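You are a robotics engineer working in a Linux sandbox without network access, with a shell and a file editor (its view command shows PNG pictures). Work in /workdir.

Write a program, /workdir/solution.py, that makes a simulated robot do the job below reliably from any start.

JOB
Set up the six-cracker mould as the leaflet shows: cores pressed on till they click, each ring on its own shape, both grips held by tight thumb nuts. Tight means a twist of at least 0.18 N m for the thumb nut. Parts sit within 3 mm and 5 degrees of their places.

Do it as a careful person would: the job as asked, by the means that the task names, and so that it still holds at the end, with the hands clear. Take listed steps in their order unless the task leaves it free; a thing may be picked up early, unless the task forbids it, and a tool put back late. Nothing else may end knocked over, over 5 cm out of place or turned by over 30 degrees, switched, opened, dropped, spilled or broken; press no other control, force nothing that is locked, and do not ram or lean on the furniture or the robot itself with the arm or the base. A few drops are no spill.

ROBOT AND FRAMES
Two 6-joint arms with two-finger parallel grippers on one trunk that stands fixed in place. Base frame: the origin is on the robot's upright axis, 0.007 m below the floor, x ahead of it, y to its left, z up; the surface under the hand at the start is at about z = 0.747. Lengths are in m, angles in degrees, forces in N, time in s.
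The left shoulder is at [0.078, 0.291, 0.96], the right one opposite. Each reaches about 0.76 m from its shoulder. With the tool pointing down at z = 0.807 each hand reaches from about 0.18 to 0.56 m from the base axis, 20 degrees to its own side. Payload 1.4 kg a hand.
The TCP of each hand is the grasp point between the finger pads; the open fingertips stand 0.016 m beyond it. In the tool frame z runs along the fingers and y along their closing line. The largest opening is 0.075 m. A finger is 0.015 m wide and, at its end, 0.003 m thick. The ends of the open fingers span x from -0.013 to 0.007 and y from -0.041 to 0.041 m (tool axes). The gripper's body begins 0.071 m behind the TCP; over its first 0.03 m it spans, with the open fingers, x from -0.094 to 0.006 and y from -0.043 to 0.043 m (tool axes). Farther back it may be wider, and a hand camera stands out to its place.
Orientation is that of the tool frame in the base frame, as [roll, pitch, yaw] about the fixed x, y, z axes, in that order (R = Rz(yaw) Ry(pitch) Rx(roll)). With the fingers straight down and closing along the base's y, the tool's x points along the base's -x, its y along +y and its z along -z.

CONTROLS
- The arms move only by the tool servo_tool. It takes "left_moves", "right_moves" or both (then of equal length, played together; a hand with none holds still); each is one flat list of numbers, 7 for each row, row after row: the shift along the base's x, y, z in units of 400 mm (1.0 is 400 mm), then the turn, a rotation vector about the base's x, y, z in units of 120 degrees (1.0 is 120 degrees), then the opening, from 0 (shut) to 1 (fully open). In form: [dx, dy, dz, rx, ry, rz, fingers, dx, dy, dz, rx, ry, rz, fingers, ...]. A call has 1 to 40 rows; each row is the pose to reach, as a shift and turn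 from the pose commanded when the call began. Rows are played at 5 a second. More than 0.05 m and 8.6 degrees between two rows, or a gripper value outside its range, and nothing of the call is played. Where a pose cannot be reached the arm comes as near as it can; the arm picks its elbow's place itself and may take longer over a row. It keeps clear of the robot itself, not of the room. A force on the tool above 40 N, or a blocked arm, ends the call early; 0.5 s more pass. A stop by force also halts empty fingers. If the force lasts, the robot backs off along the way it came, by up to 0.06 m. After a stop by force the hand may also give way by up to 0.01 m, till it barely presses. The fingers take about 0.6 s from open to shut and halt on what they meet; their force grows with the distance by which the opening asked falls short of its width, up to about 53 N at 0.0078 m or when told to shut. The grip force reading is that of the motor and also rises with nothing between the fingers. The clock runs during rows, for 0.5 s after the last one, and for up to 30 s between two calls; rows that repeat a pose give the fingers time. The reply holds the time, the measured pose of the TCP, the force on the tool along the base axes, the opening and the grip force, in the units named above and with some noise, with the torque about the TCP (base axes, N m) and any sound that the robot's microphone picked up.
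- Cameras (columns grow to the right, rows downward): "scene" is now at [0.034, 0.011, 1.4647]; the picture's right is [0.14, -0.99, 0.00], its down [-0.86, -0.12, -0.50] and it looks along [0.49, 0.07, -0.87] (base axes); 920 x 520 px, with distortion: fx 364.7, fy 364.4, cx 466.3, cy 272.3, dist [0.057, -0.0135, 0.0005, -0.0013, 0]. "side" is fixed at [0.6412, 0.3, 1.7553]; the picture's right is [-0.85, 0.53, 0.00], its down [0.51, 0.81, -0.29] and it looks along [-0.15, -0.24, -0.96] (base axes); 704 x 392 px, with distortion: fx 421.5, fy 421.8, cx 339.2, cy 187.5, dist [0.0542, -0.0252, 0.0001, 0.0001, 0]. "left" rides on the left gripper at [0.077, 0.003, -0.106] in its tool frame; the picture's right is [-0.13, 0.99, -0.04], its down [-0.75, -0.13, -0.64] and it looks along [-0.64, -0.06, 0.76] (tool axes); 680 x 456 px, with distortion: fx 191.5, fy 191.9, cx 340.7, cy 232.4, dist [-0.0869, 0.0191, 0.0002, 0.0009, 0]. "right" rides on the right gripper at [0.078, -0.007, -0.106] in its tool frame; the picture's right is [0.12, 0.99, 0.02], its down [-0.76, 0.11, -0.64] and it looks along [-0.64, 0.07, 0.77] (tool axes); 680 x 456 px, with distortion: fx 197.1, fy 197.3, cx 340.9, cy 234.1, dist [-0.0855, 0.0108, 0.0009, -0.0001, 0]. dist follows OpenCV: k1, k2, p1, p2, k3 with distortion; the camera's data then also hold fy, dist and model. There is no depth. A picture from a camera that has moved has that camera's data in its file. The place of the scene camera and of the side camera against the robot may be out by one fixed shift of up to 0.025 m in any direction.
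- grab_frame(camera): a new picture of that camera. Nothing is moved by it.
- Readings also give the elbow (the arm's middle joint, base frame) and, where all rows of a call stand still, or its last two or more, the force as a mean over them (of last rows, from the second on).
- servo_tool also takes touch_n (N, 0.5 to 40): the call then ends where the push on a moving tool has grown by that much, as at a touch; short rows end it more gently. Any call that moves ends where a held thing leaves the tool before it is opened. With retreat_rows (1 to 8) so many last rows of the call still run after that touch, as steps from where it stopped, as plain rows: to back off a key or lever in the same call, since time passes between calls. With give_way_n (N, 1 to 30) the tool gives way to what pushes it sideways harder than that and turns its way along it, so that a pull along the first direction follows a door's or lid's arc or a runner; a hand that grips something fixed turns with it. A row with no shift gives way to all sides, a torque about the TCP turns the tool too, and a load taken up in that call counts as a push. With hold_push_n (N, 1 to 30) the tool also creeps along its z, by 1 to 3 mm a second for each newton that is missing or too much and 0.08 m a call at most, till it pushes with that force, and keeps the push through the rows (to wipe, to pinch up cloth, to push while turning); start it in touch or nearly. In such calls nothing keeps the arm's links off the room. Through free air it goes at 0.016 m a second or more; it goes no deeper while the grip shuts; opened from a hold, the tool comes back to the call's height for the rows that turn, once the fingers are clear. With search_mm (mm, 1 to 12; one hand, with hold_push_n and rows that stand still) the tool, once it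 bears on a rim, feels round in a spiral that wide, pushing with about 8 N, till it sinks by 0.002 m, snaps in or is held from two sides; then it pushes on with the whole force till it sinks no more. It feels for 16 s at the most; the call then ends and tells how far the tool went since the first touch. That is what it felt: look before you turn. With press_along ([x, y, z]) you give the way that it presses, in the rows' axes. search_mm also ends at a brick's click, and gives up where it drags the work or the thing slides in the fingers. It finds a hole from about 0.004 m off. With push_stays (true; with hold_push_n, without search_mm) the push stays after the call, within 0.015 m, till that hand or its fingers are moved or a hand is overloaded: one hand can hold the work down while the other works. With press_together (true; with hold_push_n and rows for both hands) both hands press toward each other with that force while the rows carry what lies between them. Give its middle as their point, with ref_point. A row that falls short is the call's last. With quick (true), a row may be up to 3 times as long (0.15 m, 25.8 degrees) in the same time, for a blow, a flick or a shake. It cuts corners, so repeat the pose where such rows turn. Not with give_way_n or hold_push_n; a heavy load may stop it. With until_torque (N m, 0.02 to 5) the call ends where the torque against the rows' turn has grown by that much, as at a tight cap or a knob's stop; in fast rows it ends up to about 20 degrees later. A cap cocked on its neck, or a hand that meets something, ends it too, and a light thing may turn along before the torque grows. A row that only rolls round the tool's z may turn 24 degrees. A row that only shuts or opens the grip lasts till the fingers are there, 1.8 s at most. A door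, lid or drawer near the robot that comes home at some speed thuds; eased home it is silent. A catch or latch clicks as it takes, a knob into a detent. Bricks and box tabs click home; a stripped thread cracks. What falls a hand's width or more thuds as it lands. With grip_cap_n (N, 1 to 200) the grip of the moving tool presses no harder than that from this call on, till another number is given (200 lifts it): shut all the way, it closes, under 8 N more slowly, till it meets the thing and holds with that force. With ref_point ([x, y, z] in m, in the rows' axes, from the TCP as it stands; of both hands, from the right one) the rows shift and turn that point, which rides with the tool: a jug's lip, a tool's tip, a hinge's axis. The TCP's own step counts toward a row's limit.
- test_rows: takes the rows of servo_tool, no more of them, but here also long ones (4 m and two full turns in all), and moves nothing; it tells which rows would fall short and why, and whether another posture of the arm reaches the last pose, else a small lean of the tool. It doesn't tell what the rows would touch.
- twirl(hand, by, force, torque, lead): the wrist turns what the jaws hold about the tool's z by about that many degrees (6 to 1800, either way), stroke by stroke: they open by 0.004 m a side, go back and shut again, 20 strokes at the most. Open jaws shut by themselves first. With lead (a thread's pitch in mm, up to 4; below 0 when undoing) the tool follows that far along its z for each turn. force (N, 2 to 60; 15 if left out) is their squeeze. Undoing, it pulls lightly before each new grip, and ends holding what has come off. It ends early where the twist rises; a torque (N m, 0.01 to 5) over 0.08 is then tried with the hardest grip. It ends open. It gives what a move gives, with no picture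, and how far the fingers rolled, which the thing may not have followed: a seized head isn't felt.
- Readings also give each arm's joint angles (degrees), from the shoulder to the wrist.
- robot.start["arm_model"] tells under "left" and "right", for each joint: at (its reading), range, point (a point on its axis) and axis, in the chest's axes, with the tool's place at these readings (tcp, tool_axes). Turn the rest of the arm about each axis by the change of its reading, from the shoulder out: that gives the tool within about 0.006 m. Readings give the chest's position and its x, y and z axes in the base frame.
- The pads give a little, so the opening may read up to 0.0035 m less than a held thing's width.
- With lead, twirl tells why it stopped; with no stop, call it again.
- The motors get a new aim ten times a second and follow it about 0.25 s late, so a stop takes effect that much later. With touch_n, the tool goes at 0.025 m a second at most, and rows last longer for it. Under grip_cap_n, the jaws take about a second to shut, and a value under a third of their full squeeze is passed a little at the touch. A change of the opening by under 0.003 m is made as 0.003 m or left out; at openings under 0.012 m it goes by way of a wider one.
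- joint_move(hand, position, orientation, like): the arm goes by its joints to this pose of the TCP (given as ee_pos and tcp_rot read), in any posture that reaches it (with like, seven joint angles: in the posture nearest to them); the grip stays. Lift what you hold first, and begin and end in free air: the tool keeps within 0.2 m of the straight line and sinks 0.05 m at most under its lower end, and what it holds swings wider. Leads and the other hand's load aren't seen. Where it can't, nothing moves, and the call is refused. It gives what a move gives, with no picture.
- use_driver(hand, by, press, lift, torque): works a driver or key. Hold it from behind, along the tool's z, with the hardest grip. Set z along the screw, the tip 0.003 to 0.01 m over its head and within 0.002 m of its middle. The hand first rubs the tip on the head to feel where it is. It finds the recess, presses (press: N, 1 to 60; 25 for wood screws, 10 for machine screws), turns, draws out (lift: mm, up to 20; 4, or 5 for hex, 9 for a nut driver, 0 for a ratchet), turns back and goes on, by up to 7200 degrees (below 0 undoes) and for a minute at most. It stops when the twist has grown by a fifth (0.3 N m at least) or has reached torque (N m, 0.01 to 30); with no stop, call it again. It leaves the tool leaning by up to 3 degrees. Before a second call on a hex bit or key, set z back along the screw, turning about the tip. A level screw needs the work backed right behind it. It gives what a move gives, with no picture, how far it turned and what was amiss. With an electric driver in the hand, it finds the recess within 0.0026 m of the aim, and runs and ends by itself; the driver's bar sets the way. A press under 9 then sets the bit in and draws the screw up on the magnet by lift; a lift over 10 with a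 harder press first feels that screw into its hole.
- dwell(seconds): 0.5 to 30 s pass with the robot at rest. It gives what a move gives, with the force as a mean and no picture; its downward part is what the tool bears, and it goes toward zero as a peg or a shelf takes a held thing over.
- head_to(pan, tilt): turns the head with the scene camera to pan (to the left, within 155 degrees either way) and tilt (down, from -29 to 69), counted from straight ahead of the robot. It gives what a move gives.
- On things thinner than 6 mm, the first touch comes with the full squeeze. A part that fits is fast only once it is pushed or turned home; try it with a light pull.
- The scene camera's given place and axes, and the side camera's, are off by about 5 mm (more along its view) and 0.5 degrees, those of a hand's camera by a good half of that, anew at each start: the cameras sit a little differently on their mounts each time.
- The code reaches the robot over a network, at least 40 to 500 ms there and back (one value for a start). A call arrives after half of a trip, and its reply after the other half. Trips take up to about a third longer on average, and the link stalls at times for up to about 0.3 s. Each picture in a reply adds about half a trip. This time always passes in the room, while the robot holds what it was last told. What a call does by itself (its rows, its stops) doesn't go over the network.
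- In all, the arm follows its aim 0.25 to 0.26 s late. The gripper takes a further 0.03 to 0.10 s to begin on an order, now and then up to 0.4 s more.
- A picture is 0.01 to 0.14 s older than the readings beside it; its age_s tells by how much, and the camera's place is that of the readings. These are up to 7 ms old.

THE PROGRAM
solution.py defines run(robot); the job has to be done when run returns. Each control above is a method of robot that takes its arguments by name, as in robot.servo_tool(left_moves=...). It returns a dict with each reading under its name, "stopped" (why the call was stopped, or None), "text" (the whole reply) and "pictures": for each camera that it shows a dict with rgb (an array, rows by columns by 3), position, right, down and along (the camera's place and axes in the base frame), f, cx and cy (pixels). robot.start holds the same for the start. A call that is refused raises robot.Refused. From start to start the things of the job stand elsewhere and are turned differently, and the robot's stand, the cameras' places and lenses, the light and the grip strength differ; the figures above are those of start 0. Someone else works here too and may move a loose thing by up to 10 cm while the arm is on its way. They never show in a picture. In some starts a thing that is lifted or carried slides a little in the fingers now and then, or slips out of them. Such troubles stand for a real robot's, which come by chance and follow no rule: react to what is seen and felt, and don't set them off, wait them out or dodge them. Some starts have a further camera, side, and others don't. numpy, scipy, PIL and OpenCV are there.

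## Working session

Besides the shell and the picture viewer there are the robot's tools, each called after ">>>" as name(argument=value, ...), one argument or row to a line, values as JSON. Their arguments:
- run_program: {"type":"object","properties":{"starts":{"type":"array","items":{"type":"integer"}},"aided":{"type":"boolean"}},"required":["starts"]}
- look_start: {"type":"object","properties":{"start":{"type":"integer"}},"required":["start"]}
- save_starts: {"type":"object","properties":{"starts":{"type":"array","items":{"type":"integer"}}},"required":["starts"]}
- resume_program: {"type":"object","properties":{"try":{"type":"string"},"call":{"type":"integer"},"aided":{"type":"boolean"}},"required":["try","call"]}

Start 0 reads:
t: 0.0
left_ee_pos: [0.287, 0.1699, 1.0276]
left_tcp_rot: [-179.5, -0.1, 180.0]
left_contact_force: [0.0, 0.2, 0.5]
left_torque: [-0.02, -0.03, 0.0]
left_finger_gap: 0.0751
left_gripper_force: 0.1
left_joint angles: [25.4, 6.9, 0.0, 86.4, 86.5, 89.5, 25.4]
left_elbow: [0.107, 0.278, 1.2219]
right_ee_pos: [0.3121, -0.1144, 0.9774]
right_tcp_rot: [179.4, 0.0, -179.9]
right_contact_force: [-0.6, -0.1, 0.2]
right_torque: [0.01, -0.02, 0.01]
right_finger_gap: 0.0751
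right_gripper_force: 0.0
right_joint angles: [31.9, 16.7, 0.0, 85.9, 77.0, 89.5, 31.7]
right_elbow: [0.1411, -0.2491, 1.2131]
chest position: [-0.0, 0.0, 0.9599]
chest axes: [[1.0, -0.0003, 0.0], [0.0003, 1.0, 0.0], [0.0, 0.0, 1.0]]
head pan, tilt: [7.8, 60.1]
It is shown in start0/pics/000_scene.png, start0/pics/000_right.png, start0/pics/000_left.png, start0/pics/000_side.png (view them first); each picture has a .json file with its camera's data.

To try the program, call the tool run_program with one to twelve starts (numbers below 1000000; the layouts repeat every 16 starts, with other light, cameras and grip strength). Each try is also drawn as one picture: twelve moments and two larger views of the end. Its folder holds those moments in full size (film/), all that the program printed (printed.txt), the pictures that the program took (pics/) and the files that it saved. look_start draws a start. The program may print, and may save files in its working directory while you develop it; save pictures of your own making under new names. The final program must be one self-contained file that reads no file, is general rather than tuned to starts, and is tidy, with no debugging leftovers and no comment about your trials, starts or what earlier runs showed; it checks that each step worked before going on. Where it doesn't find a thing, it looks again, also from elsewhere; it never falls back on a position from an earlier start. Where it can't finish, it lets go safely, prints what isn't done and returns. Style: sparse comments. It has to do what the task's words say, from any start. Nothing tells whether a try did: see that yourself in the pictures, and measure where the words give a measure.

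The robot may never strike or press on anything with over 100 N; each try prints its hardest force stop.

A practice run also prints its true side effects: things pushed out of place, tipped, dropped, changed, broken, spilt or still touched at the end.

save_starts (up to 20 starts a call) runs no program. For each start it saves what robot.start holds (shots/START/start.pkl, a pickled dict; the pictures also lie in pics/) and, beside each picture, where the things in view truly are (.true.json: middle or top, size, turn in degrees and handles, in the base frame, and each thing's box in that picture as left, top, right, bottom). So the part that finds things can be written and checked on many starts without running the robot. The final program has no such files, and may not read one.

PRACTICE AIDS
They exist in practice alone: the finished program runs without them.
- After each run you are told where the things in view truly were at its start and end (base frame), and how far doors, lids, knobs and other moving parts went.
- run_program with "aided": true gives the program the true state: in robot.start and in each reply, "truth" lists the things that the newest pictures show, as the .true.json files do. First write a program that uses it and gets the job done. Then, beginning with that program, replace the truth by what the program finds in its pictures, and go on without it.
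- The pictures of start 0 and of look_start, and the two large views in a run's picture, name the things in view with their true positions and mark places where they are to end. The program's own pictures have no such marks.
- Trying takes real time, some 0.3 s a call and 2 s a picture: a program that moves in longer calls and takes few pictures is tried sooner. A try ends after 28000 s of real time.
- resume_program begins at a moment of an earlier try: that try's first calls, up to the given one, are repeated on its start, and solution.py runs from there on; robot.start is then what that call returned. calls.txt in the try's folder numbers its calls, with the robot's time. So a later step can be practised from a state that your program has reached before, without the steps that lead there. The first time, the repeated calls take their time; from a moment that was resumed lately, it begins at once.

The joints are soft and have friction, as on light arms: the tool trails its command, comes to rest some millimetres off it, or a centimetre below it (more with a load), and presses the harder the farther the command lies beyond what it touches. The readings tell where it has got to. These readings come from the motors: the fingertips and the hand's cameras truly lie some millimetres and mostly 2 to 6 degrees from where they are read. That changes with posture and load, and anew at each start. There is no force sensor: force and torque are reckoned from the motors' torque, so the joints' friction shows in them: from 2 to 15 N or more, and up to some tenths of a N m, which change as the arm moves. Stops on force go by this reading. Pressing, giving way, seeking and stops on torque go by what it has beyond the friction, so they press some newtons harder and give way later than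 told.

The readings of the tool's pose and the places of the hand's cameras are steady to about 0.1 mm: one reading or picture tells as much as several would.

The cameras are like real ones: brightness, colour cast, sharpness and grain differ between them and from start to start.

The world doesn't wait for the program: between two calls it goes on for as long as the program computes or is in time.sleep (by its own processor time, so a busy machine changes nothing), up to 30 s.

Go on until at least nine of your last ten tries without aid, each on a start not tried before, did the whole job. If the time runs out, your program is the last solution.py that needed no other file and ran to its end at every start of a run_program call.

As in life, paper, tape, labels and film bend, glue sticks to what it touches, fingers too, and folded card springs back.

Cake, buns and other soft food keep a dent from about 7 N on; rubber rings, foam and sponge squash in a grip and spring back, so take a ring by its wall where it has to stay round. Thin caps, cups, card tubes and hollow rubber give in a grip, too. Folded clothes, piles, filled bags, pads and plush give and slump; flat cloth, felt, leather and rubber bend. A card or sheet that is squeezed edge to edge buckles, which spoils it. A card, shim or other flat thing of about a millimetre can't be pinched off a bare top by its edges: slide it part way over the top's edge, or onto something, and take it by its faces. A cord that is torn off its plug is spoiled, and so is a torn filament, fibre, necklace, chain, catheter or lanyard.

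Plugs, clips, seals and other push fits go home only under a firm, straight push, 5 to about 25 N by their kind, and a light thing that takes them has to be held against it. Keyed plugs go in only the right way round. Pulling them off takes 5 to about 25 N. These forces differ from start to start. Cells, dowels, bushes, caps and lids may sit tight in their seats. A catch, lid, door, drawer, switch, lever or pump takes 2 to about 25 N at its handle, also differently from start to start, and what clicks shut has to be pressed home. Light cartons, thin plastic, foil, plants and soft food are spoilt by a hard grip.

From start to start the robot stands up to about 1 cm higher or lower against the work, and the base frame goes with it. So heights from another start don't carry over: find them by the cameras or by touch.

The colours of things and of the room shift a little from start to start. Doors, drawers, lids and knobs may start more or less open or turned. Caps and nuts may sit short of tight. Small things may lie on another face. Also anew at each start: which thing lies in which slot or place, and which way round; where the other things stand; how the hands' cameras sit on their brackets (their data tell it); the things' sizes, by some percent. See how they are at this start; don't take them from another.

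```bash
cd /workdir; ls -laR . | head -50; for f in start0/pics/*.json; do echo $f; cat $f; echo; done; nproc; free -g; python3 -c "import cv2, numpy, scipy; print(cv2.__version__, numpy.__version__, scipy.__version__)"
```

```text
.:
total 16
drwxr-xr-x  4 agent agent 4096 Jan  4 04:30 .
drwxr-xr-x 22 root  root  4096 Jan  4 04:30 ..
drwxr-xr-x  2 agent agent 4096 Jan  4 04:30 pics
drwxr-xr-x  3 agent agent 4096 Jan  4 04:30 start0

./pics:
total 8
drwxr-xr-x 2 agent agent 4096 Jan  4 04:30 .
drwxr-xr-x 4 agent agent 4096 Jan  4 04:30 ..

./start0:
total 12
drwxr-xr-x 3 agent agent 4096 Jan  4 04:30 .
drwxr-xr-x 4 agent agent 4096 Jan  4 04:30 ..
drwxr-xr-x 2 agent agent 4096 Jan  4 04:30 pics

./start0/pics:
total 2004
drwxr-xr-x 2 agent agent   4096 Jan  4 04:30 .
drwxr-xr-x 3 agent agent   4096 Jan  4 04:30 ..
-rw-r--r-- 1 agent agent    274 Jan  1  1970 000_left.json
-rw-r--r-- 1 agent agent 425603 Jan  1  1970 000_left.png
-rw-r--r-- 1 agent agent    278 Jan  1  1970 000_right.json
-rw-r--r-- 1 agent agent 430805 Jan  1  1970 000_right.png
-rw-r--r-- 1 agent agent    272 Jan  1  1970 000_scene.json
-rw-r--r-- 1 agent agent 695692 Jan  1  1970 000_scene.png
-rw-r--r-- 1 agent agent    273 Jan  1  1970 000_side.json
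-rw-r--r-- 1 agent agent 467845 Jan  1  1970 000_side.png
start0/pics/000_left.json
{"position": [0.2107, 0.1747, 1.1332], "right": [0.134, 0.9906, 0.0273], "down": [0.7562, -0.12, 0.6431], "along": [0.6404, -0.0656, -0.7652], "f": 191.5, "cx": 340.7, "cy": 232.4, "fy": 191.9, "dist": [-0.0869, 0.0191, 0.0002, 0.0009, 0], "model": "radial", "age_s": 0.044}
start0/pics/000_right.json
{"position": [0.2343, -0.1228, 1.0836], "right": [-0.1253, 0.9921, -0.0053], "down": [0.7613, 0.0996, 0.6408], "along": [0.6362, 0.0763, -0.7678], "f": 197.1, "cx": 340.9, "cy": 234.1, "fy": 197.3, "dist": [-0.0855, 0.0108, 0.0009, -0.0001, 0], "model": "radial", "age_s": 0.04}
start0/pics/000_scene.json
{"position": [0.034, 0.011, 1.4647], "right": [0.1362, -0.9907, 0.0], "down": [-0.8584, -0.118, -0.4992], "along": [0.4946, 0.068, -0.8665], "f": 364.7, "cx": 466.3, "cy": 272.3, "fy": 364.4, "dist": [0.057, -0.0135, 0.0005, -0.0013, 0], "model": "radial", "age_s": 0.029}
start0/pics/000_side.json
{"position": [0.6412, 0.3, 1.7553], "right": [-0.8469, 0.5317, 0.0], "down": [0.5093, 0.8113, -0.2871], "along": [-0.1527, -0.2432, -0.9579], "f": 421.5, "cx": 339.2, "cy": 187.5, "fy": 421.8, "dist": [0.0542, -0.0252, 0.0001, 0.0001, 0], "model": "radial", "age_s": 0.082}
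2
               total        used        free      shared  buff/cache   available
Mem:               3           0           3           0           0           3
Swap:              0           0           0
4.12.0 2.3.5 1.16.1
```

View /workdir/start0/pics/000_scene.png

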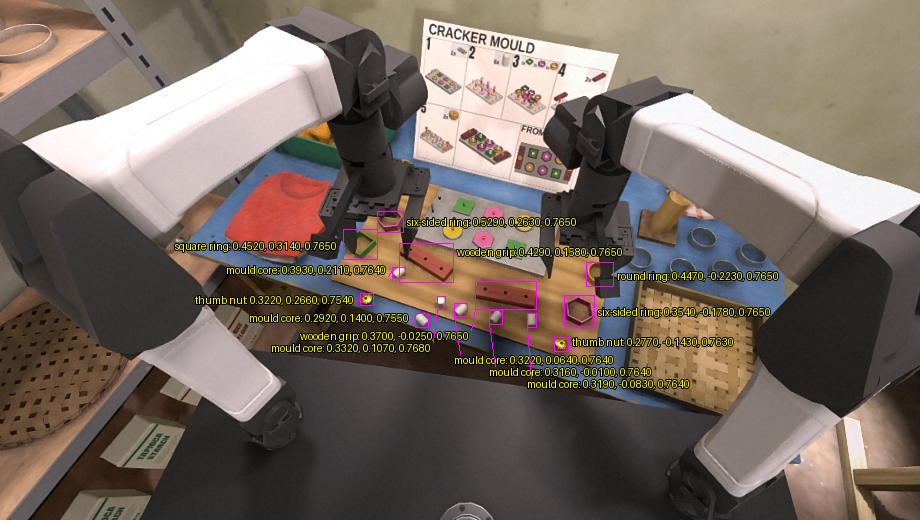

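View /workdir/start0/pics/000_right.png

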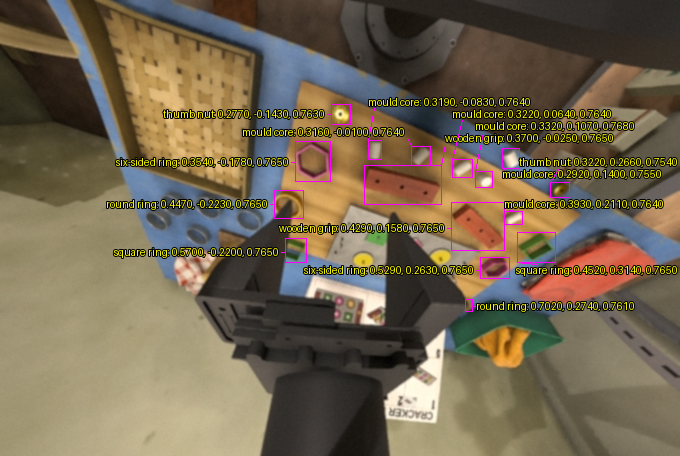

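View /workdir/start0/pics/000_left.png

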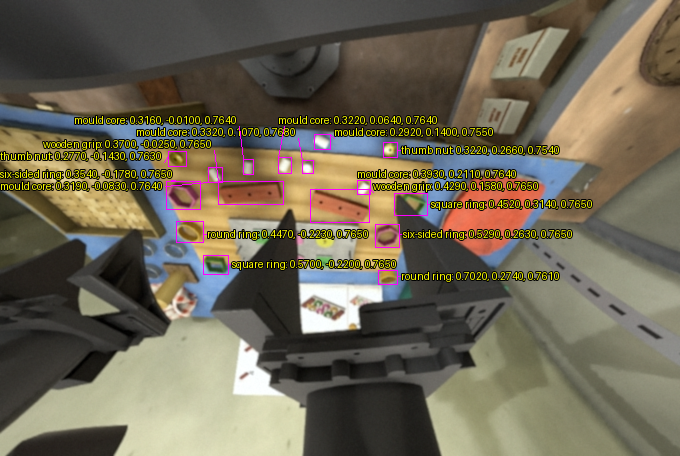

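View /workdir/start0/pics/000_side.png

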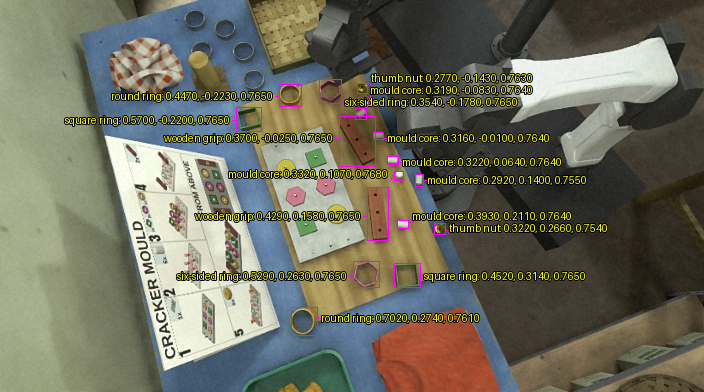

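>>> save_starts(
  starts=[0,1,2,3,4,5,6,7,8,9,10,11,12,13,14,15],
)

```text
shots/0: start.pkl, pics/000_scene.true.json, pics/000_right.true.json, pics/000_left.true.json, pics/000_side.true.json
shots/1: start.pkl, pics/000_scene.true.json, pics/000_right.true.json, pics/000_left.true.json, pics/000_side.true.json
shots/2: start.pkl, pics/000_scene.true.json, pics/000_right.true.json, pics/000_left.true.json, pics/000_side.true.json
shots/3: start.pkl, pics/000_scene.true.json, pics/000_right.true.json, pics/000_left.true.json, pics/000_side.true.json
shots/4: start.pkl, pics/000_scene.true.json, pics/000_right.true.json, pics/000_left.true.json, pics/000_side.true.json
shots/5: start.pkl, pics/000_scene.true.json, pics/000_right.true.json, pics/000_left.true.json, pics/000_side.true.json
shots/6: start.pkl, pics/000_scene.true.json, pics/000_right.true.json, pics/000_left.true.json, pics/000_side.true.json
shots/7: start.pkl, pics/000_scene.true.json, pics/000_right.true.json, pics/000_left.true.json, pics/000_side.true.json
shots/8: start.pkl, pics/000_scene.true.json, pics/000_right.true.json, pics/000_left.true.json, pics/000_side.true.json
shots/9: start.pkl, pics/000_scene.true.json, pics/000_right.true.json, pics/000_left.true.json, pics/000_side.true.json
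shots/10: start.pkl, pics/000_scene.true.json, pics/000_right.true.json, pics/000_left.true.json, pics/000_side.true.json
shots/11: start.pkl, pics/000_scene.true.json, pics/000_right.true.json, pics/000_left.true.json, pics/000_side.true.json
shots/12: start.pkl, pics/000_scene.true.json, pics/000_right.true.json, pics/000_left.true.json, pics/000_side.true.json
shots/13: start.pkl, pics/000_scene.true.json, pics/000_right.true.json, pics/000_left.true.json, pics/000_side.true.json
shots/14: start.pkl, pics/000_scene.true.json, pics/000_right.true.json, pics/000_left.true.json, pics/000_side.true.json
shots/15: start.pkl, pics/000_scene.true.json, pics/000_right.true.json, pics/000_left.true.json, pics/000_side.true.json
```

```bash
cd /workdir; ls shots/0 shots/0/pics; cat shots/0/pics/000_side.true.json; echo; python3 -c "
import pickle
d=pickle.load(open('shots/0/start.pkl','rb'))
for k,v in d.items():
    if k=='pictures':
        for c,p in v.items(): print(c,{a:(b if a!='rgb' else b.shape) for a,b in p.items()})
    else: print(k,':',v)
"
```

```text
shots/0:
pics
start.pkl

shots/0/pics:
000_left.json
000_left.png
000_left.true.json
000_right.json
000_right.png
000_right.true.json
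000_scene.json
000_scene.png
000_scene.true.json
000_side.json
000_side.png
000_side.true.json
{"time_s": 0.0, "things": [{"name": "round ring", "centre": [0.702, 0.274, 0.761], "size": [0.054, 0.054, 0.019], "yaw": -53.0, "tilt": 11, "foot_top_z": [0.744, 0.778], "box": [291, 307, 317, 335]}, {"name": "six-sided ring", "centre": [0.529, 0.263, 0.765], "size": [0.052, 0.06, 0.019], "yaw": -44.0, "tilt": 0, "foot_top_z": [0.756, 0.775], "box": [353, 261, 379, 287]}, {"name": "square ring", "centre": [0.452, 0.314, 0.765], "size": [0.05, 0.05, 0.019], "yaw": -28.0, "tilt": 0, "foot_top_z": [0.756, 0.775], "box": [394, 263, 420, 287]}, {"name": "round ring", "centre": [0.447, -0.223, 0.765], "size": [0.054, 0.054, 0.019], "yaw": -37.0, "tilt": 0, "foot_top_z": [0.756, 0.775], "box": [279, 84, 301, 106]}, {"name": "six-sided ring", "centre": [0.354, -0.178, 0.765], "size": [0.052, 0.06, 0.019], "yaw": 37.0, "tilt": 0, "foot_top_z": [0.756, 0.775], "box": [319, 79, 341, 103]}, {"name": "square ring", "centre": [0.57, -0.22, 0.765], "size": [0.05, 0.05, 0.019], "yaw": -106.0, "tilt": 0, "foot_top_z": [0.756, 0.775], "box": [236, 107, 261, 131]}, {"name": "wooden grip", "centre": [0.429, 0.158, 0.765], "size": [0.125, 0.035, 0.019], "yaw": 63.0, "tilt": 0, "foot_top_z": [0.756, 0.775], "box": [367, 187, 388, 240]}, {"name": "wooden grip", "centre": [0.37, -0.025, 0.765], "size": [0.125, 0.035, 0.019], "yaw": 86.0, "tilt": 0, "foot_top_z": [0.756, 0.775], "box": [339, 116, 375, 166]}, {"name": "mould core", "centre": [0.393, 0.211, 0.764], "size": [0.017, 0.017, 0.025], "yaw": 46.0, "tilt": 90, "foot_top_z": [0.756, 0.773], "box": [397, 220, 408, 228]}, {"name": "mould core", "centre": [0.292, 0.14, 0.755], "size": [0.017, 0.017, 0.025], "yaw": -129.0, "tilt": 90, "foot_top_z":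 [0.747, 0.764], "box": [415, 174, 423, 186]}, {"name": "mould core", "centre": [0.332, 0.107, 0.768], "size": [0.017, 0.017, 0.025], "yaw": 144.0, "tilt": 0, "foot_top_z": [0.756, 0.781], "box": [394, 171, 403, 180]}, {"name": "mould core", "centre": [0.322, 0.064, 0.764], "size": [0.017, 0.017, 0.025], "yaw": 60.0, "tilt": 90, "foot_top_z": [0.756, 0.773], "box": [387, 156, 398, 164]}, {"name": "mould core", "centre": [0.316, -0.01, 0.764], "size": [0.017, 0.017, 0.025], "yaw": 74.0, "tilt": 90, "foot_top_z": [0.756, 0.773], "box": [373, 132, 383, 139]}, {"name": "mould core", "centre": [0.319, -0.083, 0.764], "size": [0.017, 0.017, 0.025], "yaw": -97.0, "tilt": 90, "foot_top_z": [0.756, 0.773], "box": [355, 108, 366, 119]}, {"name": "thumb nut", "centre": [0.322, 0.266, 0.754], "size": [0.025, 0.025, 0.014], "yaw": -180.0, "tilt": 0, "foot_top_z": [0.747, 0.761], "box": [434, 223, 445, 234]}, {"name": "thumb nut", "centre": [0.277, -0.143, 0.763], "size": [0.025, 0.025, 0.014], "yaw": 152.0, "tilt": 0, "foot_top_z": [0.756, 0.77], "box": [357, 83, 367, 93]}]}
stopped : None
text : t: 0.0
left_ee_pos: [0.287, 0.1699, 1.0276]
left_tcp_rot: [-179.5, -0.1, 180.0]
left_contact_force: [0.0, 0.2, 0.5]
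left_torque: [-0.02, -0.03, 0.0]
left_finger_gap: 0.0751
left_gripper_force: 0.1
left_joint angles: [25.4, 6.9, 0.0, 86.4, 86.5, 89.5, 25.4]
left_elbow: [0.107, 0.278, 1.2219]
right_ee_pos: [0.3121, -0.1144, 0.9774]
right_tcp_rot: [179.4, 0.0, -179.9]
right_contact_force: [-0.6, -0.1, 0.2]
right_torque: [0.01, -0.02, 0.01]
right_finger_gap: 0.0751
right_gripper_force: 0.0
right_joint angles: [31.9, 16.7, 0.0, 85.9, 77.0, 89.5, 31.7]
right_elbow: [0.1411, -0.2491, 1.2131]
chest position: [-0.0, 0.0, 0.9599]
chest axes: [[1.0, -0.0003, 0.0], [0.0003, 1.0, 0.0], [0.0, 0.0, 1.0]]
head pan, tilt: [7.8, 60.1]
t : 0.0
left_ee_pos : [0.287, 0.1699, 1.0276]
left_tcp_rot : [-179.5, -0.1, 180.0]
left_contact_force : [0.0, 0.2, 0.5]
left_torque : [-0.02, -0.03, 0.0]
left_finger_gap : 0.0751
left_gripper_force : 0.1
left_joint angles : [25.4, 6.9, 0.0, 86.4, 86.5, 89.5, 25.4]
left_elbow : [0.107, 0.278, 1.2219]
right_ee_pos : [0.3121, -0.1144, 0.9774]
right_tcp_rot : [179.4, 0.0, -179.9]
right_contact_force : [-0.6, -0.1, 0.2]
right_torque : [0.01, -0.02, 0.01]
right_finger_gap : 0.0751
right_gripper_force : 0.0
right_joint angles : [31.9, 16.7, 0.0, 85.9, 77.0, 89.5, 31.7]
right_elbow : [0.1411, -0.2491, 1.2131]
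chest position : [-0.0, 0.0, 0.9599]
chest axes : [[1.0, -0.0003, 0.0], [0.0003, 1.0, 0.0], [0.0, 0.0, 1.0]]
head pan, tilt : [7.8, 60.1]
scene {'position': array([0.034 , 0.011 , 1.4647]), 'right': array([ 0.1362, -0.9907,  0.    ]), 'down': array([-0.8584, -0.118 , -0.4992]), 'along': array([ 0.4946,  0.068 , -0.8665]), 'f': 364.7, 'cx': 466.3, 'cy': 272.3, 'fy': 364.4, 'dist': array([ 0.057 , -0.0135,  0.0005, -0.0013,  0.    ]), 'model': 'radial', 'age_s': 0.029, 'rgb': (520, 920, 3)}
right {'position': array([ 0.2343, -0.1228,  1.0836]), 'right': array([-0.1253,  0.9921, -0.0053]), 'down': array([0.7613, 0.0996, 0.6408]), 'along': array([ 0.6362,  0.0763, -0.7678]), 'f': 197.1, 'cx': 340.9, 'cy': 234.1, 'fy': 197.3, 'dist': array([-0.0855,  0.0108,  0.0009, -0.0001,  0.    ]), 'model': 'radial', 'age_s': 0.04, 'rgb': (456, 680, 3)}
left {'position': array([0.2107, 0.1747, 1.1332]), 'right': array([0.134 , 0.9906, 0.0273]), 'down': array([ 0.7562, -0.12  ,  0.6431]), 'along': array([ 0.6404, -0.0656, -0.7652]), 'f': 191.5, 'cx': 340.7, 'cy': 232.4, 'fy': 191.9, 'dist': array([-0.0869,  0.0191,  0.0002,  0.0009,  0.    ]), 'model': 'radial', 'age_s': 0.044, 'rgb': (456, 680, 3)}
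side {'position': array([0.6412, 0.3   , 1.7553]), 'right': array([-0.8469,  0.5317,  0.    ]), 'down': array([ 0.5093,  0.8113, -0.2871]), 'along': array([-0.1527, -0.2432, -0.9579]), 'f': 421.5, 'cx': 339.2, 'cy': 187.5, 'fy': 421.8, 'dist': array([ 0.0542, -0.0252,  0.0001,  0.0001,  0.    ]), 'model': 'radial', 'age_s': 0.082, 'rgb': (392, 704, 3)}
arm_model : {'left': {'at': [25.38, 6.91, 0.0, 86.4, 86.55, 89.54, 25.42], 'range': [[-148.0, 173.0], [-88.0, 118.0], [0.0, 0.0], [2.0, 175.0], [-88.0, 88.0], [2.0, 178.0], [-118.0, 118.0]], 'point': [[0.06, 0.3, -0.0409], [0.0781, 0.2914, 0.0], [0.0781, 0.2914, 0.0], [0.1067, 0.2778, 0.2621], [0.3308, 0.1715, 0.3079], [0.3667, 0.1545, 0.234], [0.331, 0.1711, 0.1986]], 'axis': [[0.0, 0.0, -1.0], [0.4287, 0.9035, 0.0], [0.0, 0.0, 0.0], [0.4287, 0.9035, 0.0], [0.4287, 0.9035, 0.0], [0.9035, -0.4287, 0.0026], [0.0011, 0.0084, 1.0]], 'slides': [False, False, False, False, False, False, False], 'tcp': [0.2868, 0.17, 0.0676], 'tool_axes': [[-1.0, -0.0006, 0.0011], [-0.0006, 1.0, -0.0084], [-0.0011, -0.0084, -1.0]]}, 'right': {'at': [31.86, 16.75, 0.0, 85.94, 76.98, 89.46, 31.72], 'range': [[-148.0, 173.0], [-88.0, 118.0], [0.0, 0.0], [2.0, 175.0], [-88.0, 88.0], [2.0, 178.0], [-118.0, 118.0]], 'point': [[0.06, -0.3, -0.0409], [0.077, -0.2894, 0.0], [0.077, -0.2894, 0.0], [0.1416, -0.2493, 0.2528], [0.3558, -0.1162, 0.2575], [0.3897, -0.0951, 0.1838], [0.3562, -0.1156, 0.1482]], 'axis': [[0.0, 0.0, 1.0], [-0.5278, 0.8493, 0.0], [0.0, 0.0, 0.0], [-0.5278, 0.8493, 0.0], [-0.5278, 0.8493, 0.0], [-0.8493, -0.5278, -0.0059], [0.0, 0.0111, -0.9999]], 'slides': [False, False, False, False, False, False, False], 'tcp': [0.3122, -0.1142, 0.0173], 'tool_axes': [[-1.0, -0.0025, -0.0001], [-0.0025, 0.9999, 0.0111], [0.0, 0.0111, -0.9999]]}}
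```

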